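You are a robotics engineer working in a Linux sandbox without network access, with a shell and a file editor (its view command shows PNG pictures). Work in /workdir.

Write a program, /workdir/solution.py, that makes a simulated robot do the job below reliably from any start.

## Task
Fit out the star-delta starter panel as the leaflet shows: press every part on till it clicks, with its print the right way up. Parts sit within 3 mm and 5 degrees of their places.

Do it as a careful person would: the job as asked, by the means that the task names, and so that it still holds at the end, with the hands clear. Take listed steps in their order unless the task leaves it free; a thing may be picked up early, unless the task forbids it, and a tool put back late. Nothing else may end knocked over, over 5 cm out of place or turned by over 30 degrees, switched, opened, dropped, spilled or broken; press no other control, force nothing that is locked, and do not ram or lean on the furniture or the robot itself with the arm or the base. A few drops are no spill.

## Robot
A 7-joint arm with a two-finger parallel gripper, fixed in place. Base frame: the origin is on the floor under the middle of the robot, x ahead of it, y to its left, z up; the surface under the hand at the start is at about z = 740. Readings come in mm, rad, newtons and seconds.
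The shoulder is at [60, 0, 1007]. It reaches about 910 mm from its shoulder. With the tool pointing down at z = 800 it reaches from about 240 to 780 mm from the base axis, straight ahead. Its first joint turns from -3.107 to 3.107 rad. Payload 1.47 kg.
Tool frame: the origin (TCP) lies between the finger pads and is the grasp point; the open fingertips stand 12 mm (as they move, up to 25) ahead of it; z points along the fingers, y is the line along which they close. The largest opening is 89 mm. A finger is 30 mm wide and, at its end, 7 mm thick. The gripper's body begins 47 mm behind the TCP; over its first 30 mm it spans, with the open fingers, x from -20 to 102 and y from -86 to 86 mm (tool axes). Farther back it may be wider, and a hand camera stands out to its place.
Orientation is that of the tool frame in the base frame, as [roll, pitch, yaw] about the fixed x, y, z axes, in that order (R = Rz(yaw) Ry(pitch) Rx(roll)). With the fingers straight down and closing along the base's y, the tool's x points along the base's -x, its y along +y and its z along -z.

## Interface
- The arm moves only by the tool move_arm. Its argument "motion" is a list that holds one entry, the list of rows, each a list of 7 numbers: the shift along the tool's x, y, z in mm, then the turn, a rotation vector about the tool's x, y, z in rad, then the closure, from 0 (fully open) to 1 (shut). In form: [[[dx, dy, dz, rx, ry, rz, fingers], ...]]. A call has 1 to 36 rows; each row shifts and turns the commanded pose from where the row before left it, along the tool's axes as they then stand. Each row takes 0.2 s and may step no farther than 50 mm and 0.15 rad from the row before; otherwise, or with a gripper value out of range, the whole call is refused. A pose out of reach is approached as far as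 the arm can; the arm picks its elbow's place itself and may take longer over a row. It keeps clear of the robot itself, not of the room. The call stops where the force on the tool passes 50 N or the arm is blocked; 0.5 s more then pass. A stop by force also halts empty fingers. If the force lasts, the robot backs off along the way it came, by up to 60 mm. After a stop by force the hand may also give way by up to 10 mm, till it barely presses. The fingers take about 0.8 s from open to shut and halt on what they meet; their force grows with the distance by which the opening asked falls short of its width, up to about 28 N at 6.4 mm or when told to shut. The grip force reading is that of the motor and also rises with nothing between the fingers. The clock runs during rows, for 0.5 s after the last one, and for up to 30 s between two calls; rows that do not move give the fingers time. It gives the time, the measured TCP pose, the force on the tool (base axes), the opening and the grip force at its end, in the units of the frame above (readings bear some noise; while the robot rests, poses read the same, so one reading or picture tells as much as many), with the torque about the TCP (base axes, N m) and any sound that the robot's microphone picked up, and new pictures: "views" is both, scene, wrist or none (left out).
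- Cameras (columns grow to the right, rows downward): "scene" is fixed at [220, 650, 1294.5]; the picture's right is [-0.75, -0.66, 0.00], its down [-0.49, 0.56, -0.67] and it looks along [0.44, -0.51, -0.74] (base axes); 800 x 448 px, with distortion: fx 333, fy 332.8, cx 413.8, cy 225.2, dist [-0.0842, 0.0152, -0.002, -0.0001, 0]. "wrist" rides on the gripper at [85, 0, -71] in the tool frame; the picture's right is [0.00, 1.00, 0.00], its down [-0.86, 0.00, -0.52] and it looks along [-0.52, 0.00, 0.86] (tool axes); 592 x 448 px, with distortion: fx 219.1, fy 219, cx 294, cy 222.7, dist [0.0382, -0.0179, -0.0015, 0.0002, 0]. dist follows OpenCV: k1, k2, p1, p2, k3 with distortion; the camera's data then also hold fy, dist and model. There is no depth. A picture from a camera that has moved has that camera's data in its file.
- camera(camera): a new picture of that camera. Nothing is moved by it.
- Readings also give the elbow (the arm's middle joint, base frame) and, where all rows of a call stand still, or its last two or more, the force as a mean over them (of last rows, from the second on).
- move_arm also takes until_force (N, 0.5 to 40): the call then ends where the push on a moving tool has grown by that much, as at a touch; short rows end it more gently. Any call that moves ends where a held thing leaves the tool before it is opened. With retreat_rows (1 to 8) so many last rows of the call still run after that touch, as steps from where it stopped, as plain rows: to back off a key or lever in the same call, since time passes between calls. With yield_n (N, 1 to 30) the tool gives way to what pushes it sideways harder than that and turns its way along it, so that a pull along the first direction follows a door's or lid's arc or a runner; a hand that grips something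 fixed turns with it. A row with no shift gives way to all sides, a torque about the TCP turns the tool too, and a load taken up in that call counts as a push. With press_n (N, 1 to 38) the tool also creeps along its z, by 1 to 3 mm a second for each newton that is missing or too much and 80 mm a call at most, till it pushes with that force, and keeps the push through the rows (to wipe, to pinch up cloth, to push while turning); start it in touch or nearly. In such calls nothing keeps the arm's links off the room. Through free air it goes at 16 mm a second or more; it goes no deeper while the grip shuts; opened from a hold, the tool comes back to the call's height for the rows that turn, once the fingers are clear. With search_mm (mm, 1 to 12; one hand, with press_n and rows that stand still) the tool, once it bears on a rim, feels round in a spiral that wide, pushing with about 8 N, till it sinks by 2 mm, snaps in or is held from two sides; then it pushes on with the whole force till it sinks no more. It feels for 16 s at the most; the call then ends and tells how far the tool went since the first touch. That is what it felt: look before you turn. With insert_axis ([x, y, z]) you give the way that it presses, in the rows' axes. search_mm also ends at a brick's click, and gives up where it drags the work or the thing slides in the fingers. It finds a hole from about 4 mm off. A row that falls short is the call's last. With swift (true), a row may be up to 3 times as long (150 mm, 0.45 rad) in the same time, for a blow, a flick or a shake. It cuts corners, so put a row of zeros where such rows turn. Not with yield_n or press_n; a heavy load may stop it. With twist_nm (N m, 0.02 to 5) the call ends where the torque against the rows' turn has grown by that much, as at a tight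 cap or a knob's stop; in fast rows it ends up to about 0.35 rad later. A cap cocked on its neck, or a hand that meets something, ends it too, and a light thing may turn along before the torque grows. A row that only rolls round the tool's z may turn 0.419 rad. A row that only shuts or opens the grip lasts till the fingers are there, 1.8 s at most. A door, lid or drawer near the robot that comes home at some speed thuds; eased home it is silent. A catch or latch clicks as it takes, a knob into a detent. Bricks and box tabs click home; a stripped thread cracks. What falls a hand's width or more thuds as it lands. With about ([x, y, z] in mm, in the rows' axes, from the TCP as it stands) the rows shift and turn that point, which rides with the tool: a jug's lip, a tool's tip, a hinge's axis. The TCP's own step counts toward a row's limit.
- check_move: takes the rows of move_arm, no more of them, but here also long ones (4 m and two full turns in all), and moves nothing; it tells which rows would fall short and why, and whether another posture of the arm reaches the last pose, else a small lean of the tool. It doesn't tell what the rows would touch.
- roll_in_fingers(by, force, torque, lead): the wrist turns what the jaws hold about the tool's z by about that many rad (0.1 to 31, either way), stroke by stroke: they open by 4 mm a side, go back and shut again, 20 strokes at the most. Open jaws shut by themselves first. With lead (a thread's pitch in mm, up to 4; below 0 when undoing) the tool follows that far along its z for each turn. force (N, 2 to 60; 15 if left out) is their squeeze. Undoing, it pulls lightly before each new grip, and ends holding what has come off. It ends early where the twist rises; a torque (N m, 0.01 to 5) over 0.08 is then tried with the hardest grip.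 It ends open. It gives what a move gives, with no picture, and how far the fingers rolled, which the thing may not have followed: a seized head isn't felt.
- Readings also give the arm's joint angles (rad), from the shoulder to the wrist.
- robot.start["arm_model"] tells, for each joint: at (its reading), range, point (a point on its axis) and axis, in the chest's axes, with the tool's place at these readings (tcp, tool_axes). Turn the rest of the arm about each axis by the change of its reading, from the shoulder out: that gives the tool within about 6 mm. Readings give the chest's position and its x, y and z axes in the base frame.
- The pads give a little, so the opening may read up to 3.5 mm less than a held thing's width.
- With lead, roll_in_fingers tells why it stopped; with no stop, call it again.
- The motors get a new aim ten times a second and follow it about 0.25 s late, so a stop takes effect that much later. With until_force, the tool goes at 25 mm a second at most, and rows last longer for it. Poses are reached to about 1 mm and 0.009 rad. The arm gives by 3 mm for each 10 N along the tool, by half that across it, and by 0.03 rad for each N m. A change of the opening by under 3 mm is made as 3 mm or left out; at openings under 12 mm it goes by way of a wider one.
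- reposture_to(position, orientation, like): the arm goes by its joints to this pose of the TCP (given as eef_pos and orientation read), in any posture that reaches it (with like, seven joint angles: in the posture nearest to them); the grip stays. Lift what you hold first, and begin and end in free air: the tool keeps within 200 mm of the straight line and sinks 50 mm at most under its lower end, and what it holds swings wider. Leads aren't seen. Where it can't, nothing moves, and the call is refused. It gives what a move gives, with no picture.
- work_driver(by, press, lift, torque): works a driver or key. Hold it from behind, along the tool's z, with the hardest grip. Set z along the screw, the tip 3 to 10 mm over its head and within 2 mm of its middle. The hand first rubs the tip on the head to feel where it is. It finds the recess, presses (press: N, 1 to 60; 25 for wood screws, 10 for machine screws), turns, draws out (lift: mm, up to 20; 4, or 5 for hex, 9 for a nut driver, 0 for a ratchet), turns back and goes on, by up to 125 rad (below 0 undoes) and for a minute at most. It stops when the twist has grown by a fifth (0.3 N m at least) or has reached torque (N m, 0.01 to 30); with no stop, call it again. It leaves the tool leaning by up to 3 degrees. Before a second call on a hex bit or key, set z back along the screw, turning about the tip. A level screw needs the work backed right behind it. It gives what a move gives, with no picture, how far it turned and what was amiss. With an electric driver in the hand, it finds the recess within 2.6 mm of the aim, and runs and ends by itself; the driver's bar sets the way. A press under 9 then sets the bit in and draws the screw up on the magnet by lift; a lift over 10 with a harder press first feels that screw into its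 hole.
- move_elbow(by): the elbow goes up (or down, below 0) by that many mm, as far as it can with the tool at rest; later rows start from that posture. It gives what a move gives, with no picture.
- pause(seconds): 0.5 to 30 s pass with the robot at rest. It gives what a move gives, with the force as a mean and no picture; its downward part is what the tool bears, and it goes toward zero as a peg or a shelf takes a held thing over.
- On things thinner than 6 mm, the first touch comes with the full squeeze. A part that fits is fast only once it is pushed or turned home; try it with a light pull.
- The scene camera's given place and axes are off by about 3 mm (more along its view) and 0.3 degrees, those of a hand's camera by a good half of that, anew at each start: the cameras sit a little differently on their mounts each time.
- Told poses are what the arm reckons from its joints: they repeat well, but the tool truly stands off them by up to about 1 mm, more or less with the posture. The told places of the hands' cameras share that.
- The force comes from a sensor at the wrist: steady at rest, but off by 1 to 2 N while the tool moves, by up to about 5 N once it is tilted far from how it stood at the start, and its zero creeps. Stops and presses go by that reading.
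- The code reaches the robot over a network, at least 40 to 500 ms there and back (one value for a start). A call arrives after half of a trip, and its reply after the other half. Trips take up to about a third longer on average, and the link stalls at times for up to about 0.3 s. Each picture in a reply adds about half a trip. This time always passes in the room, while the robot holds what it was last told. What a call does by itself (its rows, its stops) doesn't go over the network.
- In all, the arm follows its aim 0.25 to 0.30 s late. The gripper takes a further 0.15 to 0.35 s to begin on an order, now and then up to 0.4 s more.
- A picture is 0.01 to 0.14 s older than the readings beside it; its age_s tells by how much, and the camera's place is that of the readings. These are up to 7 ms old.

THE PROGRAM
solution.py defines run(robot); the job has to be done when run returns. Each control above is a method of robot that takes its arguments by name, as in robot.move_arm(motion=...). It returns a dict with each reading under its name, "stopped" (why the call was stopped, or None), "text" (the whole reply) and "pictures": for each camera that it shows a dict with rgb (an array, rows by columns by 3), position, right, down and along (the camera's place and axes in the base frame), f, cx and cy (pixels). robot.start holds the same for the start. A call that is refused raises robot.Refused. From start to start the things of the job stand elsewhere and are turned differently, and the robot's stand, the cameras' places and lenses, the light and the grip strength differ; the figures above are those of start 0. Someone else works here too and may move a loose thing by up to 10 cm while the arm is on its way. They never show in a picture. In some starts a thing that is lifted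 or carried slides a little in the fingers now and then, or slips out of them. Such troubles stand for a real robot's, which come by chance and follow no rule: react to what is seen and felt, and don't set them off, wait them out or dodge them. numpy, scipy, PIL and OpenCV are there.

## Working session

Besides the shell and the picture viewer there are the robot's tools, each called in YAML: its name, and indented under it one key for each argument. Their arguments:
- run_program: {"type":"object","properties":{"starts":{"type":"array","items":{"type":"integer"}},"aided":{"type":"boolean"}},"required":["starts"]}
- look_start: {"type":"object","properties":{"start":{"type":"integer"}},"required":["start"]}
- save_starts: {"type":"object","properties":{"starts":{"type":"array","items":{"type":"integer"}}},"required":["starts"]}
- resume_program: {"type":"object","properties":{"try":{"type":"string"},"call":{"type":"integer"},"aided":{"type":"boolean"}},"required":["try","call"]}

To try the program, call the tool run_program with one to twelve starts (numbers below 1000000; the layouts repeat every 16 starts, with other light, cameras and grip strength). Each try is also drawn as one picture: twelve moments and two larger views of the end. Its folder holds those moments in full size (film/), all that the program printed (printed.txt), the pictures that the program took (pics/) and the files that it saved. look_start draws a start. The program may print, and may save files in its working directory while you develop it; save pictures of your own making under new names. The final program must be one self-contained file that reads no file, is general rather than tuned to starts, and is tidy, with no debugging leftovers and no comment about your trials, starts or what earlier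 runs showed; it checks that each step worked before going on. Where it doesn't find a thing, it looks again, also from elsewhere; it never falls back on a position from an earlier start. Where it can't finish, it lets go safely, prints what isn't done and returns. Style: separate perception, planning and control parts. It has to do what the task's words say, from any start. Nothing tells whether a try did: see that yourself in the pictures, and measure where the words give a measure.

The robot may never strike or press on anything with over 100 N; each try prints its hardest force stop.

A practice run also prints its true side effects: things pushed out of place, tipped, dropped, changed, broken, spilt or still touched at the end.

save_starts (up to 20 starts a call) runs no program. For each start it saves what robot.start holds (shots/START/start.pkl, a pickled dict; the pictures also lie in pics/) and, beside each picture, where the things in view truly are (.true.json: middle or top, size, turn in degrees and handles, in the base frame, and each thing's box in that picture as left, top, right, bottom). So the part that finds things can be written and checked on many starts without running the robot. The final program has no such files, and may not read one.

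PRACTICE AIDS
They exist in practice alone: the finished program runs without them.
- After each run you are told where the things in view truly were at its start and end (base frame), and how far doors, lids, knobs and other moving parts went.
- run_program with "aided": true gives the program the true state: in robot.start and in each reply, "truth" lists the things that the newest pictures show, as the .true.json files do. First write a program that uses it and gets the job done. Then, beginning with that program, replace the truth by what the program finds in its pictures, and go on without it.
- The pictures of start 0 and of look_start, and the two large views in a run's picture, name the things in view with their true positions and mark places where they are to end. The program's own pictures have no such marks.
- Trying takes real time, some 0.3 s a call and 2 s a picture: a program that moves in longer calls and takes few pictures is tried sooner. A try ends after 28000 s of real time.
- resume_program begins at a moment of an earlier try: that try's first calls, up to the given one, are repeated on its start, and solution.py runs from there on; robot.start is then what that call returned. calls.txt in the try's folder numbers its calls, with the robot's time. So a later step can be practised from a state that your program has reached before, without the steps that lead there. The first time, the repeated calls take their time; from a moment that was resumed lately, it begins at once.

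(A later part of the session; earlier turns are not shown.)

```bash
cd /workdir && cat src/00_head.py src/10_shapes.py src/12_models.py src/14_hand.py src/16_parts.py
```

```text
"""Fits out the star-delta starter panel.

The hand camera surveys the bench. Box models of the panel and the parts are
matched to the pictures. Parts that lie over are stood up, and each part is
then pressed into its seat in the order of the leaflet's steps.

Units are mm, rad and N. Poses are 4 x 4 matrices in the base frame. A part's
own frame has x along the rail, y up its print and z out of the panel, with
the origin in the middle of its underside.
"""
import contextlib
import itertools
from dataclasses import dataclass
from functools import cache, cached_property

import cv2
import numpy as np
from PIL import Image, ImageDraw, ImageFont
from scipy import ndimage
from scipy.optimize import linear_sum_assignment
from scipy.spatial import ConvexHull
from scipy.spatial.transform import Rotation

cv2.setNumThreads(1)

BENCH_Z = 740.0
SHOULDER = np.array([60.0, 0.0, 1007.0])
X, Y, Z = np.eye(3)


# ======================================================================
# Geometry
# ======================================================================

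def pose(rotation=None, position=(0.0, 0.0, 0.0)):
    out = np.eye(4)
    if rotation is not None:
        out[:3, :3] = rotation
    out[:3, 3] = position
    return out


def shift(x=0.0, y=0.0, z=0.0):
    return pose(None, (x, y, z))


def raised(frames, height):
    return shift(z=height) @ frames


def turn(vector):
    """The pose that turns by a rotation vector."""
    return pose(cv2.Rodrigues(np.asarray(vector, float))[0])


HALF_TURN = turn(Z * np.pi)


def inverse(frame):
    rotation = frame[:3, :3].T
    return pose(rotation, -rotation @ frame[:3, 3])


def carry(frame, points):
    return points @ frame[:3, :3].T + frame[:3, 3]


def turn_vector(rotation):
    return Rotation.from_matrix(rotation[:3, :3]).as_rotvec()


def turn_angle(first, second):
    cosine = (np.sum(first[:3, :3] * second[:3, :3]) - 1) / 2
    return float(np.arccos(np.clip(cosine, -1, 1)))


def turned_about(frame, point, vector):
    """The frame turned by a rotation vector about a point, both in its parent's axes."""
    return shift(*point) @ turn(vector) @ shift(*-np.asarray(point)) @ frame


def blend(first, second, share):
    """The pose part of the way from first to second, straight and by the shortest turn."""
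    out = first @ turn(share * turn_vector(first[:3, :3].T @ second[:3, :3]))
    out[:3, 3] = first[:3, 3] + share * (second[:3, 3] - first[:3, 3])
    return out


def between(first, second, step, angle):
    """Evenly spaced poses after first, up to second."""
    distance = np.linalg.norm(second[:3, 3] - first[:3, 3])
    count = max(1, int(np.ceil(max(distance / step, turn_angle(first, second) / angle))))
    return [blend(first, second, k / count) for k in range(1, count + 1)]


def unit(vectors):
    return vectors / np.maximum(np.linalg.norm(vectors, axis=-1, keepdims=True), 1e-9)


def bearing_of(points):
    """The direction, seen from above, in which points lie from the arm's shoulder."""
    return np.arctan2(points[..., 1] - SHOULDER[1], points[..., 0] - SHOULDER[0])


def radius_of(points):
    return np.linalg.norm(points[..., :2] - SHOULDER[:2], axis=-1)


def pointing_down(position, heading, tilt=0.0):
    """The tool pose with the camera's side toward a heading, and the fingers tilted that way."""
    return shift(*position) @ turn(Z * heading) @ turn(-Y * tilt) @ turn(X * np.pi)


def wrapped(angle):
    return (angle + np.pi) % (2 * np.pi) - np.pi


def spaced(low, high, step):
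    """The middles of equal cells, about step wide, from low to high."""
    count = max(1, int(round((high - low) / step)))
    return low + (np.arange(count) + 0.5) * (high - low) / count


def mesh(*axes):
    return np.stack(np.meshgrid(*axes, indexing="ij"), -1).reshape(-1, len(axes))


# ======================================================================
# Shapes: everything on the bench is a set of painted boxes
# ======================================================================

MAT, GREEN, RED, ORANGE, YELLOW, BLUE, BLACK, SLATE, GREY, WHITE, CREAM, MIXED = range(12)
PRINT_THICKNESS = 0.1


def box(paint, xs, ys, zs, bevel=1.0):
    """A box. Each span is (low, high), or a size about zero. A flat span makes it a print."""
    spans = [(-s / 2, s / 2) if np.isscalar(s) else s for s in (xs, ys, zs)]
    low, high = np.array(spans, float).T
    return low, high, paint, np.broadcast_to(bevel, 3)


def about(middle, size):
    return middle - size / 2, middle + size / 2


def both_sides(paint, xs, ys, zs, bevel=1.0, axis=1):
    """A box and its mirror image along an axis."""
    low, high, paint, bevel = box(paint, xs, ys, zs, bevel)
    other_low, other_high = low.copy(), high.copy()
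    other_low[axis], other_high[axis] = -high[axis], -low[axis]
    return [(low, high, paint, bevel), (other_low, other_high, paint, bevel)]


class Shape:
    """Boxes, with samples of their edges and faces for matching against pictures."""

    def __init__(self, boxes, edge_step=2.0, face_count=300):
        self.low, self.high, self.paint, self.bevel = (np.array(c) for c in zip(*boxes))
        self.flat = (self.high - self.low).min(1) == 0
        self.solid_low, self.solid_high = self.low[~self.flat], self.high[~self.flat]
        self.boxes = np.stack([self.solid_low, self.solid_high], 1)
        self.least, self.most = self.solid_low.min(0), self.solid_high.max(0)
        self.middle, self.size = (self.least + self.most) / 2, self.most - self.least
        self.radius = float(np.linalg.norm(self.size)) / 2
        self.corners = np.concatenate([mesh(*zip(low, high)) for low, high
                                       in zip(self.solid_low, self.solid_high)])
        self._sample_edges(edge_step)
        self._sample_faces(np.sqrt(2 * self.size @ np.roll(self.size, 1) / face_count))

    @cached_property
    def volumes(self):
        return (self.solid_high - self.solid_low).prod(1)

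    @cached_property
    def centroid(self):
        return self.volumes @ self.boxes.mean(1) / self.volumes.sum()

    @cached_property
    def rests(self):
        """The turns in which it can rest on a level top, but for those a half turn about its z away."""
        hull = ConvexHull(self.corners)
        heights = -(hull.equations @ np.r_[self.centroid, 1])
        normals = [-Z]
        for normal, height in zip(hull.equations[:, :3], heights):
            foot = np.r_[self.centroid + (height - 0.01) * normal, 1]
            stable = (hull.equations @ foot).max() < 0
            if stable and normal[:2].min() > -0.01 and (np.array(normals) @ normal).max() < 0.995:
                normals.append(normal)
        return [Rotation.align_vectors([-Z], [normal])[0].as_matrix() for normal in normals]

    def columns(self, axis, step):
        """A grid of lines along an axis: a point on each, and where it enters and leaves the solid."""
        spans = [spaced(low, high, step) for low, high in zip(self.least, self.most)]
        spans[axis] = [0.0]
        points = mesh(*spans)
        within = (points[:, None] > self.solid_low) & (points[:, None] < self.solid_high)
        within = np.delete(within, axis, 2).all(2)
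        enter = np.where(within, self.solid_low[:, axis], np.inf).min(1)
        leave = np.where(within, self.solid_high[:, axis], -np.inf).max(1)
        hit = within.any(1)
        return points[hit], enter[hit], leave[hit]

    def distance(self, points):
        """Distance of points from the solid; below zero inside it."""
        points = points[:, None]
        excess = np.maximum(self.solid_low - points, points - self.solid_high)
        outside = np.sqrt((np.maximum(excess, 0) ** 2).sum(2))
        return (outside + np.minimum(excess.max(2), 0)).min(1)

    def hides(self, points, eye):
        """Whether the solid lies between each point and the eye."""
        way = eye - points
        way = np.where(np.abs(way) < 1e-6, 1e-6, way)[:, None]
        near = (self.solid_low - points[:, None]) / way
        far = (self.solid_high - points[:, None]) / way
        enter, leave = np.minimum(near, far).max(2), np.maximum(near, far).min(2)
        return ((enter < leave) & (leave > 0) & (enter < 1)).any(1)

    def _sample_edges(self, step):
        """Edge points with the normals of their two faces; a print's own normal comes first."""
        rows = []
        for index, (low, high) in enumerate(zip(self.low, self.high)):
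            for along, first, second in itertools.permutations(range(3)):
                if self.flat[index] and low[first] != high[first]:
                    continue
                if not self.flat[index] and first > second or high[along] - low[along] < 4:
                    continue
                inset = 0.8 + self.bevel[index, [first, second]].max()
                places = spaced(low[along] + inset, high[along] - inset, step)
                for side1, side2 in itertools.product((-1, 1), repeat=2):
                    points = np.zeros((len(places), 3))
                    points[:, along] = places
                    points[:, first] = (high if side1 > 0 else low)[first]
                    points[:, second] = (high if side2 > 0 else low)[second]
                    one, two = side1 * np.eye(3)[first], side2 * np.eye(3)[second]
                    bare = self.distance(points + 0.4 * one - 0.8 * two) > 0
                    if not self.flat[index]:
                        bare &= self.distance(points + 0.4 * two - 0.8 * one) > 0
                    rows += [(p, one, two, self.bevel[index, along], index) for p in points[bare]]
        (self.edge_point, self.edge_first, self.edge_second,
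         self.edge_bevel, self.edge_box) = (np.array(c) for c in zip(*rows))

    def _sample_faces(self, step):
        """Points on the outer surface, with normal, area and paint."""
        parts = []
        for index in np.flatnonzero(~self.flat):
            low, high = self.low[index], self.high[index]
            for axis, side in itertools.product(range(3), (-1, 1)):
                spans = [spaced(a, b, step) for a, b in zip(low, high)]
                spans[axis] = [(high if side > 0 else low)[axis]]
                points = mesh(*spans)
                normal = side * np.eye(3)[axis]
                area = np.prod(np.delete(high - low, axis)) / len(points)
                points = points[self.distance(points + 0.3 * normal) > 0]
                paint = np.full(len(points), self.paint[index])
                for other in np.flatnonzero(self.flat):
                    covered = ((points > self.low[other] - PRINT_THICKNESS)
                               & (points < self.high[other] + PRINT_THICKNESS)).all(1)
                    paint[covered] = self.paint[other]
                parts.append((points, np.tile(normal, (len(points), 1)),
                              np.full(len(points), area), paint))
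        (self.face_point, self.face_normal,
         self.face_area, self.face_paint) = (np.concatenate(c) for c in zip(*parts))



FOOT_HEIGHT = 5.5
RAIL_WIDTH = 35.0
RAIL_TOP = 12.8
PLATE_TOP = 4.8
FAR_RAIL, NEAR_RAIL = 62.0, -62.0

# The middles and widths of the slots between the panel's dividers.
SLOTS = {FAR_RAIL: [(-112.8, 54), (-61, 18), (-12, 40), (38, 12), (56, 16), (76, 16), (96, 16),
                    (116, 16), (134, 12)],
         NEAR_RAIL: [(-117.3, 55), (-51.3, 45), (9.6, 45), (70.6, 45), (130.2, 30)]}
TERMINAL_PAINTS = {"yellow": YELLOW, "green": GREEN, "red": RED, "blue": BLUE}


def rail_body(paint, width, length, height):
    """The body of a part, with the two feet that straddle the rail."""
    return [box(paint, width, length, (FOOT_HEIGHT, height)),
            *both_sides(paint, width, (18, length / 2), (0, FOOT_HEIGHT), 0.3)]


def terminal_shape(paint):
    return Shape([*rail_body(paint, 15.7, 58, 34), box(paint, 15.7, 40, (34, 54)),
                  box(WHITE, 12, 8, (54, 54))])


def end_stop_shape():
    return Shape([*rail_body(GREY, 11.7, 52, 20), box(GREY, 11.7, 36, (20, 42))])


def breaker_shape(width):
    return Shape([*rail_body(WHITE, width, 80, 47), box(WHITE, width, 45, (47, 69)),
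                  box(BLUE, width - 4, (-13.6, -6.1), (69, 75.8)),
                  box(BLACK, width - 9, (-6.1, 3), (69, 69))])


def contactor_shape(width, nose_paint, *extras):
    return Shape([*rail_body(BLACK, width, 75, 54), box(nose_paint, width, 42, (54, 80)),
                  *both_sides(WHITE, (width / 2, width / 2), 50, (16, 44), axis=0), *extras])


def overload_shape():
    return Shape([*rail_body(SLATE, 45, 70, 45), box(SLATE, 45, 40, (45, 69)),
                  box(WHITE, 38, (-17.2, -9.1), (69, 69)), box(BLUE, (8.7, 16.4), (7, 14), (69, 69)),
                  box(RED, (8.7, 16.4), (-4.5, 3), (69, 69))])


def base_shape(paint, width):
    return Shape([*rail_body(paint, width, 58, 20), box(paint, width, 36, (20, 28.5)),
                  box(WHITE, width - 9, (-17.8, -13), (28.5, 28.5))])


def timer_shape():
    return Shape([box(BLACK, 27, 20, (0, 7.5)), box(CREAM, 39.7, 48, (7.5, 60), 2),
                  box(WHITE, 19, 19, (60, 66), (1, 1, 4)), box(BLACK, 36, 44, (60, 60))])


def relay_shape():
    return Shape([box(BLACK, 21.6, 16.4, (0, 7.3)), box(BLACK, 28, 22, (7.3, 12)),
                  box(ORANGE, 28, 22, (12, 42.2)), box(WHITE, 22.4, 13, (42.2, 42.2))])


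def auxiliary_shape():
    return Shape([box(WHITE, 44, 40, (0, 26)), box(BLACK, 44, 15.6, (26, 31.8), 0.5)])


def panel_shape():
    boxes = [box(CREAM, 330, 250, (0, PLATE_TOP), 0.3), box(GREY, 294.5, 23.7, (PLATE_TOP, 35.2), 0.3)]
    for y, slots in SLOTS.items():
        across = about(y, RAIL_WIDTH - 0.3)
        boxes.append(box(SLATE, 310, across, (PLATE_TOP, RAIL_TOP), 0))
        sides = [middle + side * (width / 2 + 0.6) for middle, width in slots for side in (-1, 1)]
        sides = [sides[0] - 7, *sides, sides[-1] + 7]
        for left, right in zip(sides[::2], sides[1::2]):
            slope = min(2.8, (right - left) / 2 - 0.4)
            boxes += [box(ORANGE, (left, right), across, (RAIL_TOP, 17), 0),
                      box(ORANGE, (left + slope, right - slope), across, (17, 21.2), 0)]
    boxes += [box(paint, about(x, 14.4), (98.3, 120.1), (PLATE_TOP, PLATE_TOP), 0)
              for (x, _), paint in zip(SLOTS[FAR_RAIL][4:], TERMINAL_PAINTS.values())]
    return Shape(boxes, edge_step=4, face_count=1500)


FULL_OPENING = 89.0
PAD_HALF_WIDTH = 16.0
PAD_LENGTH = 41.0
# The hand's body and its camera, as spans along the tool's x, y and z.
HAND_BODY = [((-23, 23), (-50, 50), (-90, -46)), ((-38, 38), (-50, 50), (-190, -90)),
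             ((-61, -37), (-18, 18), (-122, -81)), ((66, 103), (-22, 22), (-80, -62)),
             ((66, 114), (-22, 22), (-103, -74)), ((30, 85), (-10, 10), (-140, -95))]


def tip_reach(opening):
    """How far the fingertips stand ahead of the TCP: they swing on 55 mm links."""
    return float(np.sqrt(55.0 ** 2 - (opening / 2 - 9) ** 2)) - 30.0


def finger_spans(opening):
    """The boxes of both fingers and their links, as spans along the tool's x, y and z."""
    inner, tip = opening / 2, tip_reach(opening)
    corner = [np.interp(opening, (0, 36, 89), ends) for ends in ((52, 69, 86), (-40, -49, -70))]
    link = np.linspace((inner + 19, tip - 46), corner, 4)
    finger = [((-PAD_HALF_WIDTH, PAD_HALF_WIDTH), (inner, inner + 6.5), (tip - PAD_LENGTH, tip)),
              ((-9, 9), (inner + 6.5, inner + 12.5), (tip - 48, tip - 12)),
              ((-15, 15), (inner + 3, inner + 19), (tip - 56, tip - 40)),
              *[((-9, 9), (inner + 3, y), (corner[1] - 20, z)) for (_, z), (y, _) in itertools.pairwise(link)]]
    return finger + [(xs, (-ys[1], -ys[0]), zs) for xs, ys, zs in finger]


@cache
def hand_boxes(opening):
    """The whole hand, as the low and high corners of boxes in the tool frame."""
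    return np.array(finger_spans(opening) + HAND_BODY, float).transpose(0, 2, 1)


# ======================================================================
# The job: the things on the bench, and the leaflet's steps
# ======================================================================

@dataclass(eq=False)
class Thing:
    """Something on the bench. The hand keeps a berth round it."""
    name: str
    shape: Shape
    pose: np.ndarray = None
    berth: float = 2.5


@dataclass(eq=False)
class Part(Thing):
    """A part to be mounted.

    seat is its place on its host, which is the panel or another part. The
    fingers take it along y with their tips at tip_height. A part with no
    lettering looks the same both ways up.
    """
    step: int = 0
    host: Thing = None
    seat: np.ndarray = None
    tip_height: float = 0.0
    lettering: Lettering = None
    print_votes: float = 0.0
    mounted: bool = False
    last_seen: np.ndarray = None

    def forget(self):
        self.last_seen, self.pose, self.print_votes = self.middle, None, 0.0

    @property
    def plugged(self):
        return isinstance(self.host, Part)

    @property
    def width(self):
        """Its width where the fingers take it for mounting."""
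        return 2 * self.shape.solid_high[self.shape.solid_high[:, 2] > self.tip_height + 1, 1].max()

    @property
    def rim_height(self):
        """The height up to which it has that width."""
        return self.shape.solid_high[2 * self.shape.solid_high[:, 1] == self.width, 2].max()

    @property
    def place(self):
        return self.host.pose @ self.seat

    @property
    def middle(self):
        return carry(self.pose, self.shape.middle)

    @property
    def upright(self):
        return self.pose[2, 2] > 0.99


def list_parts(panel):
    """The parts in the order of the leaflet's steps."""
    def on_rail(name, step, shape, rail, slot, tip_height, lettering=None):
        seat = shift(SLOTS[rail][slot][0], rail, RAIL_TOP - FOOT_HEIGHT)
        return Part(name, shape, step=step, host=panel, seat=seat, tip_height=tip_height, lettering=lettering)

    def plugged(name, shape, host, height, tip_height, lettering):
        return Part(name, shape, step=5, host=host, seat=shift(z=height), tip_height=tip_height, lettering=lettering)

    def breaker(name, width, slot):
        toggle = Lettering(72, ("", width - 8, (-13, -4), -1))
        return on_rail(name, 3, breaker_shape(width), FAR_RAIL, slot, 47, toggle)

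    def base(name, step, paint, width, rail, slot):
        label = Lettering(28.5, ("", width - 11, (-17, -13), 1))
        return on_rail(name, step, base_shape(paint, width), rail, slot, 20, label)

    def contactor(name, shape, slot, rating, widths):
        lettering = Lettering(80, (rating, widths[0], (-17.5, -12.3), -1),
                              ("1 L1  3 L2  5 L3  13", widths[1], (14.5, 17.6), -0.8))
        return on_rail(name, 4, shape, NEAR_RAIL, slot, 54, lettering)

    end_stop = end_stop_shape()
    small = contactor_shape(44.6, GREY, box(BLACK, 13, 9.5, (80, 80)))
    main = contactor("main contactor", contactor_shape(54.5, WHITE, box(BLUE, 23, 14, (80, 86))), 0,
                     "AC-3 25 A", (35, 41.5))
    timer_base = base("timer base", 3, BLACK, 39.7, FAR_RAIL, 2)
    relay_base = base("relay base", 4, BLUE, 29.8, NEAR_RAIL, 4)
    return [
        *[on_rail(f"{colour} terminal block", 2, terminal_shape(paint), FAR_RAIL, 4 + index, 34)
          for index, (colour, paint) in enumerate(TERMINAL_PAINTS.items())],
        on_rail("left end stop", 2, end_stop, FAR_RAIL, 3, 20),
        on_rail("right end stop", 2, end_stop, FAR_RAIL, 8, 20),
        breaker("three-pole breaker", 53.8, 0),
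        breaker("control breaker", 18, 1),
        timer_base,
        main,
        contactor("delta contactor", small, 1, "AC-3 12 A", (32.3, 33)),
        contactor("star contactor", small, 2, "AC-3 12 A", (32.3, 33)),
        on_rail("overload relay", 4, overload_shape(), NEAR_RAIL, 3, 45, Lettering(69, ("", 36, (-17, -13), 1))),
        relay_base,
        plugged("plug-in relay", relay_shape(), relay_base, 21, 16,
                Lettering(42.2, ("RELAY", 18, (0.8, 4.8), -1), ("220 V", 15, (-4.8, -0.8), -0.55))),
        plugged("plug-in timer", timer_shape(), timer_base, 21, 28,
                Lettering(60, ("TIMER  0 - 30 s", 30.5, (-20.6, -17.3), 1))),
        plugged("auxiliary block", auxiliary_shape(), main, 80, 5,
                Lettering(32, ("2 NO + 2 NC", 32.8, (-2.4, 2.4), 1))),
    ]


LEAFLET_LEAN = turn(X * np.radians(60))
LEAFLET_SHEET = Shape([box(MIXED, 426, (0, 304), (-3, 0), 0)], edge_step=6, face_count=1000)
LEAFLET_FOOT = Shape([box(MIXED, 426, (0, 190), (0, 2), 0)], edge_step=6)
```

```bash
cd /workdir && cat src/13_lettering.py src/20_view.py src/22_match.py
```

```text
class Lettering:
    """The print on a part's top, as tones at points that lie the same after a half turn.

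    Each line is (text, width, y span, 1 for light or -1 for dark). With no text it is a plain bar.
    """

    STEP = 0.4

    def __init__(self, height, *lines):
        half = np.max([(width / 2, np.abs(span).max()) for _, width, span, _ in lines], 0) + 0.8
        xs, ys = (spaced(-size, size, self.STEP) for size in half)
        tones, used = np.zeros((len(xs), len(ys))), np.zeros((len(xs), len(ys)), bool)
        for text, width, (low, high), tone in lines:
            across, up = np.abs(xs) < width / 2, (ys > low) & (ys < high)
            tones[np.ix_(across, up)] = tone * self._ink(text, across.sum(), up.sum())[::-1].T
            used[np.ix_(np.abs(xs) < width / 2 + 0.8, (ys > low - 0.8) & (ys < high + 0.8))] = True
        used |= used[::-1, ::-1]
        self.points = mesh(xs, ys, (height,))[used.ravel()]
        self.tones = ndimage.gaussian_filter(tones, 1.2)[used]

    @staticmethod
    def _ink(text, columns, rows):
        if not text:
            return np.ones((rows, columns))
        sheet = Image.new("L", (40 * len(text), 70))
        ImageDraw.Draw(sheet).text((5, 5), text, 255, ImageFont.load_default(40), stroke_width=1)
        return np.asarray(sheet.crop(sheet.getbbox()).resize((columns, rows), Image.BOX)) / 255


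# ======================================================================
# Perception: pictures
# ======================================================================

# Colours are judged with the mat brought to this colour, as log brightness,
# log red over green and log blue over green. Each paint has a mean and a
# spread for a face that looks up; an upright face is darker.
MAT_COLOUR = np.array([77.0, 120.0, 100.0])
PAINT_COLOURS = {
    MAT: ((4.58, -0.41, -0.17), (0.22, 0.06, 0.05)),
    GREEN: ((4.40, -1.15, -0.57), (0.25, 0.22, 0.10)),
    RED: ((4.35, 1.15, -0.10), (0.25, 0.25, 0.10)),
    ORANGE: ((4.80, 0.41, -0.72), (0.22, 0.07, 0.22)),
    YELLOW: ((4.78, 0.15, -1.45), (0.25, 0.06, 0.25)),
    BLUE: ((4.55, -0.50, 0.52), (0.25, 0.14, 0.13)),
    BLACK: ((3.92, -0.08, -0.03), (0.20, 0.09, 0.07)),
    SLATE: ((4.62, -0.05, -0.02), (0.16, 0.06, 0.05)),
    GREY: ((5.06, -0.05, 0.00), (0.13, 0.05, 0.04)),
    WHITE: ((5.40, -0.02, -0.02), (0.12, 0.05, 0.04)),
    CREAM: ((5.24, 0.01, -0.10), (0.14, 0.05, 0.04)),
}
SIDE_SHADE, SIDE_SPREAD = 0.37, 1.4
CODE_LOW, CODE_HIGH = np.array([3.0, -1.6, -1.8]), np.array([5.8, 1.5, 0.9])
CODE_COUNTS = np.array([24, 56, 48])
NEAREST, FAR_AWAY = 35.0, 5000.0
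FAINT_EDGE = 0.25


def likeness_table():
    """For each paint, lit or in shade, and each colour code: from 0 (unlike) to 1 (like)."""
    colours = mesh(*[low + (np.arange(count) + 0.5) * (high - low) / count
                     for low, high, count in zip(CODE_LOW, CODE_HIGH, CODE_COUNTS)])
    table = np.ones((MIXED + 1, 2, len(colours)), np.float32)
    for paint, (mean, spread) in PAINT_COLOURS.items():
        for side in (0, 1):
            offsets = (colours - mean + (side * SIDE_SHADE, 0, 0)) / spread
            offsets[:, 0] /= SIDE_SPREAD ** side
            table[paint, side] = 1 / (1 + ((offsets ** 2).sum(1) / 9) ** 2)
    table[MIXED] = 1 - table[MAT, 0]
    return table


LIKENESS = likeness_table()


class View:
    """One picture of the hand camera, free of distortion, and what is expected in it."""

    def __init__(self, picture, tool, opening, mount, gain):
        rotation = np.array([picture["right"], picture["down"], picture["along"]], float).T
        self.told = pose(Rotation.from_matrix(rotation).as_matrix(), picture["position"])
        self.tool = tool
        self.lens = np.array([[picture["f"], 0, picture["cx"]],
                              [0, picture.get("fy", picture["f"]), picture["cy"]], [0, 0, 1.0]])
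        self.height, self.width = picture["rgb"].shape[:2]
        maps = cv2.initUndistortRectifyMap(self.lens, np.array(picture.get("dist", [0.0] * 5), float),
                                           None, self.lens, (self.width, self.height), cv2.CV_32FC1)
        self.rgb = cv2.remap(np.ascontiguousarray(picture["rgb"][..., :3]), *maps,
                             cv2.INTER_CUBIC, borderMode=cv2.BORDER_REPLICATE)
        self.set_mount(mount)
        self.hand_depth = self._hand_depth(opening)
        self.hand_depth[(maps[0] < 2) | (maps[0] > self.width - 3) | (maps[1] < 2) | (maps[1] > self.height - 3)] = 0
        self.hand_depth[[0, -1]] = self.hand_depth[:, [0, -1]] = 0
        self.gain = self._mat_gain(gain)
        self.codes = self._colour_codes()
        self.expect([])

    def set_mount(self, mount):
        self.frame = self.told @ mount
        self.eye = self.frame[:3, 3]
        self.matrix = self.lens @ inverse(self.frame)[:3]

    def _hand_depth(self, opening):
        """How far off the hand's own parts are at each pixel, with a rim round them."""
        depth = np.full((self.height, self.width), FAR_AWAY, np.float32)
        for spans in [*finger_spans(opening), ((-22, 24), (-60, 60), (-60, -45))]:
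            for window, hit, distance, _ in self._box_hits(self.tool, *np.transpose(spans)):
                depth[window][hit] = np.minimum(distance, depth[window])[hit]
        return np.float16(np.where(depth < FAR_AWAY, depth, cv2.erode(depth, np.ones((7, 7), np.uint8))))

    def _mat_gain(self, former):
        """The gains that bring the mat to its standard colour; the former ones where it is not seen."""
        colours = self.rgb[::3, ::3][self.hand_depth[::3, ::3] == FAR_AWAY].astype(float)
        red, green, blue = colours.T
        mat = colours[(green > 1.25 * red) & (green < 2.2 * red) & (green > 1.06 * blue) & (green < 1.45 * blue)]
        return MAT_COLOUR / np.median(mat, 0) if len(mat) > 300 else former

    def _colour_codes(self):
        logs = np.log(cv2.GaussianBlur(self.rgb.astype(np.float32), (3, 3), 0.6) * np.float32(self.gain) + 10)
        colours = np.stack([logs.mean(2), logs[..., 0] - logs[..., 1], logs[..., 2] - logs[..., 1]], 2)
        cells = np.clip((colours - CODE_LOW) / (CODE_HIGH - CODE_LOW) * CODE_COUNTS, 0, CODE_COUNTS - 1)
        return np.ravel_multi_index(cells.astype(int).transpose(2, 0, 1), CODE_COUNTS).astype(np.uint16)

    def _slopes(self):
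        """At each pixel: the colour's squared slope as a vector of doubled direction, and its size."""
        image = cv2.GaussianBlur(np.sqrt(self.rgb * np.float32(self.gain)), (0, 0), 0.7)
        across, down = (cv2.Sobel(image, cv2.CV_32F, *order, scale=1 / 8) for order in ((1, 0), (0, 1)))
        first, mixed, second = ((one * two).sum(2) for one, two in ((across, across), (across, down), (down, down)))
        return np.dstack([first - second, 2 * mixed]), first + second

    @cached_property
    def grain(self):
        """At each pixel: the doubled direction of the normal of an edge near it; short where there is none."""
        directions, sizes = (cv2.GaussianBlur(field, (0, 0), 0.7) for field in self._slopes())
        return np.float16(directions / (sizes + FAINT_EDGE ** 2)[..., None])

    def ridges(self):
        """The same, but long only on the very middle of an edge."""
        directions, sizes = self._slopes()
        peaks = sum(cv2.dilate(sizes, np.ones((width, width), np.uint8)) for width in (3, 5)) / 2
        return directions / (peaks + FAINT_EDGE ** 2)[..., None]

    def on_edges(self, points, outward):
        """How well points lie on edges that run across these directions, from -1 to 1."""
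        across, down = unit((outward @ self.frame[:3, :3])[:, :2]).T
        grain = self.grain[self.cells(self.project(points))]
        return grain[..., 0] * np.float32(across ** 2 - down ** 2) + grain[..., 1] * np.float32(2 * across * down)

    def expect(self, things):
        """Draws known things: their depth at each pixel, and how well they explain its colour."""
        depth = np.full((self.height, self.width), FAR_AWAY, np.float32)
        paint, side = np.full(depth.shape, MIXED, np.uint8), np.zeros(depth.shape, np.uint8)
        for thing in things:
            shape = thing.shape
            for low, high, colour, extra in zip(shape.low, shape.high, shape.paint, shape.flat * PRINT_THICKNESS):
                for window, hit, distance, face in self._box_hits(thing.pose, low - extra, high + extra):
                    hit &= distance < depth[window]
                    depth[window][hit], paint[window][hit] = distance[hit], colour
                    side[window][hit] = np.abs(thing.pose[2, face[hit]]) < 0.5
        self.explained = LIKENESS[paint, side, self.codes].astype(np.float16)
        self.plain = paint != MIXED
        self.depth = np.minimum(np.float16(depth), self.hand_depth)

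    def _box_hits(self, frame, low, high):
        """If a box is in view: its part of the picture, the pixels whose rays hit it, where, and on which axis."""
        corners = carry(frame, mesh(*zip(low, high)))
        pixels = self.project(corners)
        start = np.clip(pixels.min(0), 0, (self.width, self.height)).astype(int)
        end = np.clip(pixels.max(0) + 2, 0, (self.width, self.height)).astype(int)
        if (end <= start).any() or self.distances(corners).max() < 1:
            return
        across, down = (np.float32((np.arange(start[k], end[k]) - self.lens[k, 2]) / self.lens[k, k]) for k in (0, 1))
        enters, leaves = [], []
        for (right, lower, along, eye), least, most in zip(np.float32(inverse(frame) @ self.frame), low, high):
            rays = right * across + (lower * down[:, None] + along)
            rays[rays == 0] = 1e-7
            first, second = np.float32(least - eye) / rays, np.float32(most - eye) / rays
            enters.append(np.minimum(first, second))
            leaves.append(np.maximum(first, second))
        enter = np.maximum.reduce(enters)
        face = (enters[1] == enter) + 2 * ((enters[2] == enter) & (enters[1] != enter))
        yield np.s_[start[1]:end[1], start[0]:end[0]], (enter <= np.minimum.reduce(leaves)) & (enter > 0), enter, face

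    def project(self, points):
        scaled = points @ self.matrix[:, :3].T + self.matrix[:, 3]
        return scaled[..., :2] / np.maximum(scaled[..., 2:], 1.0)

    def distances(self, points):
        return (points - self.eye) @ self.frame[:3, 2]

    def cells(self, pixels):
        """Indices of pixels; those outside the picture fall on its blind border."""
        columns = np.clip(pixels[..., 0] + 0.5, 0, self.width - 1).astype(int)
        return np.clip(pixels[..., 1] + 0.5, 0, self.height - 1).astype(int), columns

    def shows(self, points, margin=3.0):
        """Whether points are in the picture and not behind the hand or an expected thing."""
        distances = self.distances(points)
        return (distances > NEAREST) & (self.depth[self.cells(self.project(points))] > distances - margin)

    def colours(self, pixels):
        pixels = pixels.astype(np.float32)
        return cv2.remap(self.rgb.astype(np.float32), pixels[..., 0], pixels[..., 1],
                         cv2.INTER_LINEAR, borderMode=cv2.BORDER_REPLICATE) * self.gain


# ======================================================================
# Perception: matching a shape by its colours, roughly
# ======================================================================

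COVER_COST = 0.15


def face_samples(shape, frames, view):
    """For each pose and face sample: its area toward the eye, whether it shows, its pixel, and its likeness."""
    frames = np.float32(frames).reshape(-1, 4, 4)
    eyes = ((view.eye - frames[:, :3, 3])[:, None] @ frames[:, :3, :3])[:, 0]
    facing = eyes @ shape.face_normal.T - (shape.face_point * shape.face_normal).sum(1)
    facing /= np.linalg.norm(eyes - shape.middle, axis=1)[:, None]
    used = facing.max(0) > 0
    points = np.float32(np.c_[shape.face_point[used], np.ones(used.sum())])
    scaled = np.float32(view.matrix) @ frames @ points.T
    distance = np.maximum(scaled[:, 2], 1)
    cells = (np.clip(scaled[:, 1] / distance + 0.5, 0, view.height - 1).astype(np.int32) * view.width
             + np.clip(scaled[:, 0] / distance + 0.5, 0, view.width - 1).astype(np.int32))
    sides = np.abs(frames[:, 2, :3] @ np.float32(shape.face_normal[used].T)) < 0.5
    like = LIKENESS.take((2 * shape.face_paint[used] + sides) * LIKENESS.shape[2] + view.codes.take(cells))
    shown = (view.depth.take(cells) > distance - 3) & (distance > NEAREST)
    return np.maximum(facing[:, used], 0) * shape.face_area[used], shown, cells, like


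def shown_share(shape, frame, view):
    areas, shown, _, _ = face_samples(shape, frame, view)
    return float((areas * shown).sum() / areas.sum())


def likeness(shape, frame, view):
    """How much the picture has the shape's colours where it shows, from 0 to 1."""
    areas, shown, _, like = face_samples(shape, frame, view)
    return float((areas * shown * like).sum() / ((areas * shown).sum() + 20))


def match(shape, frames, views):
    """For each pose: how much better the shape explains the views than what is expected there.

    Gives that gain and the area seen, both in square mm as a mean over the views.
    """
    gain, area = np.zeros(len(frames)), np.zeros(len(frames))
    for view in views:
        areas, shown, cells, like = face_samples(shape, frames, view)
        areas *= shown
        gain += (areas * (like - view.explained.take(cells) - COVER_COST)).sum(1)
        area += areas.sum(1)
    return gain / max(len(views), 1), area / max(len(views), 1)


def slid(frame, pivot, moves):
    """The frame moved on the bench by each (x, y, turn about a pivot)."""
    cosine, sine = np.cos(moves[:, 2]), np.sin(moves[:, 2])
    changes = np.tile(np.eye(4), (len(moves), 1, 1))
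    changes[:, :2, :2] = np.stack([cosine, -sine, sine, cosine], 1).reshape(-1, 2, 2)
    changes[:, :2, 3] = pivot[:2] - changes[:, :2, :2] @ pivot[:2] + moves[:, :2]
    return changes @ frame


def gains_of(shape, frames, views):
    return np.concatenate([match(shape, frames[k:k + 200], views)[0] for k in range(0, len(frames), 200)])


def best_of(shape, frame, moves, views):
    """The best matching of these moves of the frame on the bench, and its gain."""
    frames = slid(frame, carry(frame, shape.middle), moves)
    gains = gains_of(shape, frames, views)
    return frames[gains.argmax()], float(gains.max())


def climb(shape, frame, views, step=5.0):
    """Slides and turns the shape on the bench, in ever finer steps, while it matches better."""
    moves = mesh(*[(0, -1, 1)] * 3) * (1, 1, 1.3 / shape.radius)
    for _ in range(16):
        former = frame
        frame, gain = best_of(shape, frame, step * moves, views)
        if np.allclose(frame, former):
            step /= 2
            if step < 0.8:
                break
    return frame, gain


def resting(shape, rotation, place, height=BENCH_Z):
    """The pose of a shape, so turned, that rests at a height with its middle over a place."""
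    middle = rotation @ shape.middle
    return pose(rotation, (place[0] - middle[0], place[1] - middle[1],
                           height - (shape.corners @ rotation[2]).min()))


def views_of(point, views, count=4):
    """The nearest views that show a point."""
    showing = [view for view in views if view.shows(point + mesh((-15, 15), (-15, 15), (0,)), 30).all()]
    return sorted(showing, key=lambda view: np.linalg.norm(view.eye - point))[:count]


# ======================================================================
# Perception: fitting a shape to its edges, finely
# ======================================================================

ON_BENCH = np.array([20.0, 20.0, 1e-3, 1e-5, 1e-5, 0.5])
EDGE_NOISE = 2.0


def outline(shape, frame, view):
    """The shape's outlines and print borders that the view shows.

    Gives their points, and the outward normals of the planes through edge and
    eye, in the base frame.
    """
    eye = carry(inverse(frame), view.eye)
    sight = unit(eye - shape.edge_point)
    first, second = (sight * shape.edge_first).sum(1), (sight * shape.edge_second).sum(1)
    flat = shape.flat[shape.edge_box]
    index = np.flatnonzero(np.where(flat, first > 0.25, first * second < 0))
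    one, two, flat = shape.edge_first[index], shape.edge_second[index], flat[index, None]
    outward = unit(np.cross(np.cross(one, two), sight[index]))
    outward *= np.sign((outward * np.where(flat, two, one + two)).sum(1))[:, None]
    cut = np.where(((outward * (one - two)).sum(1) < 0)[:, None], one, two)
    points = shape.edge_point[index] - np.where(flat, 0, shape.edge_bevel[index, None] * cut)
    clear = ~shape.hides(shape.edge_point[index] + 0.3 * np.where(flat, one, outward), eye)
    points, outward = carry(frame, points), outward @ frame[:3, :3].T
    two_pixels = 2 * view.distances(points)[:, None] / view.lens[0, 0] * outward
    clear &= view.shows(points + two_pixels, 12) & view.shows(points - two_pixels, 12)
    return points[clear], outward[clear]


def edge_offsets(view, points, outward, reach):
    """How far outward of each point the picture has an edge (px), px per mm, and how clear it is."""
    pixels = view.project(points)
    normal = unit((outward @ view.frame[:3, :3])[:, :2])
    scale = ((view.project(points + 0.1 * outward) - pixels) * normal).sum(1) / 0.1
    steps = np.arange(-reach - 1.5, reach + 1.6, 0.5)
    line = pixels[:, None] + steps[None, :, None] * normal[:, None]
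    along = normal[:, None, ::-1] * [1, -1]
    profile = view.colours(np.concatenate([line - along, line, line + along]))
    profile = profile.reshape(3, len(points), len(steps), 3).mean(0)
    slope = np.linalg.norm(profile[:, 2:] - profile[:, :-2], axis=2)
    steps = steps[1:-1]
    peak = (slope[:, 1:-1] >= slope[:, :-2]) & (slope[:, 1:-1] >= slope[:, 2:])
    merit = peak * np.sqrt(slope[:, 1:-1]) * np.exp(-0.5 * (steps[1:-1] / reach) ** 2)
    best = merit.argmax(1) + 1
    before, top, after = (slope[np.arange(len(points)), best + k] for k in (-1, 0, 1))
    found = steps[best] + 0.25 * (before - after) / np.minimum(before - 2 * top + after, -1e-3)
    clarity = (merit.max(1) > 0) * top ** 2 / (top ** 2 + 12.0 ** 2)
    return np.clip(found, -reach - 1, reach + 1), scale, clarity


def edge_equations(shape, frame, view, reach, pivot):
    """Per edge sample: px per unit of shift and of turn about a pivot, the offset, and a weight."""
    points, outward = outline(shape, frame, view)
    if len(points) == 0:
        return np.zeros((0, 6)), np.zeros(0), np.zeros(0)
    offsets, scale, clarity = edge_offsets(view, points, outward, reach)
    clarity *= view.on_edges(points + (offsets / scale)[:, None] * outward, outward) > 0.2
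    slopes = np.hstack([outward, np.cross(points - pivot, outward)]) * scale[:, None]
    return slopes, offsets, clarity / (1 + (offsets / (0.35 * reach)) ** 2) ** 2 / EDGE_NOISE ** 2


def fit_edges(shape, frame, views, spread=ON_BENCH, axes=np.eye(3), reaches=(4, 3, 2, 2)):
    """The pose that best fits the edges, and the share of the outline that lies on an edge.

    spread tells how far the pose may be off, as shifts along the axes and turns about them.
    """
    basis = np.kron(np.eye(2), axes) * spread
    total, share = np.zeros(6), 0.0
    for reach in reaches:
        pivot = carry(frame, shape.middle)
        equations = [edge_equations(shape, frame, view, reach, pivot) for view in views]
        slopes, offsets, weights = (np.concatenate(column) for column in zip(*equations))
        slopes = slopes @ basis
        change = np.linalg.solve(slopes.T @ (slopes * weights[:, None]) + np.eye(6),
                                 slopes.T @ (weights * offsets) - total)
        total += change
        move = basis @ change
        frame = shift(*move[:3]) @ turned_about(frame, pivot, move[3:])
        share = float(((np.abs(offsets) < 1.2) & (weights > 0.01)).sum() / max(len(offsets), 20))
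    return frame, share


def fit_widely(shape, frame, views, axes, reach, swing, spread):
    """Fits a shape that may have moved by reach in the plane of the first two axes, and turned by swing in it.

    Gives the best pose and its merit.
    """
    step = 1.7 * max(min(view.distances(frame[:3, 3]) for view in views), 2 * NEAREST) / views[0].lens[0, 0]
    offsets, angles = spaced(-reach, reach, step), spaced(-swing, swing, 1.6 * step / shape.radius)
    shifts = mesh(offsets, offsets) @ axes[:, :2].T
    turned = [turned_about(frame, carry(frame, shape.middle), angle * axes[:, 2]) for angle in angles]
    scores = np.zeros((len(turned), len(shifts)))
    for (score, each), view in itertools.product(zip(scores, turned), views):
        points, outward = (column[::2] for column in outline(shape, each, view))
        score += view.on_edges(points + shifts[:, None], outward).sum(1) / (len(points) + 8)
    peaks = ndimage.maximum_filter(scores.reshape(len(angles), len(offsets), -1), 5).reshape(scores.shape) == scores
    best = np.unravel_index(np.argsort(-scores * peaks, axis=None)[:5], scores.shape)
    starts = [frame] + [shift(*shifts[column]) @ turned[row] for row, column in zip(*best)]
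    fits = [fit_edges(shape, start, views, spread, axes, (3, 2, 2)) for start in starts]
    return max(((each, merit(shape, each, share, views)) for each, share in fits), key=lambda fit: fit[1])


def displacement(shape, first, second):
    """How far the shape's corners move at most from one pose to another."""
    return float(np.linalg.norm(carry(first, shape.corners) - carry(second, shape.corners), axis=1).max())


def merit(shape, frame, share, views):
    """How well a fitted pose agrees with the views by outline and colour, from 0 to 1."""
    return 0.6 * share + 0.4 * float(np.mean([likeness(shape, frame, view) for view in views]))
```

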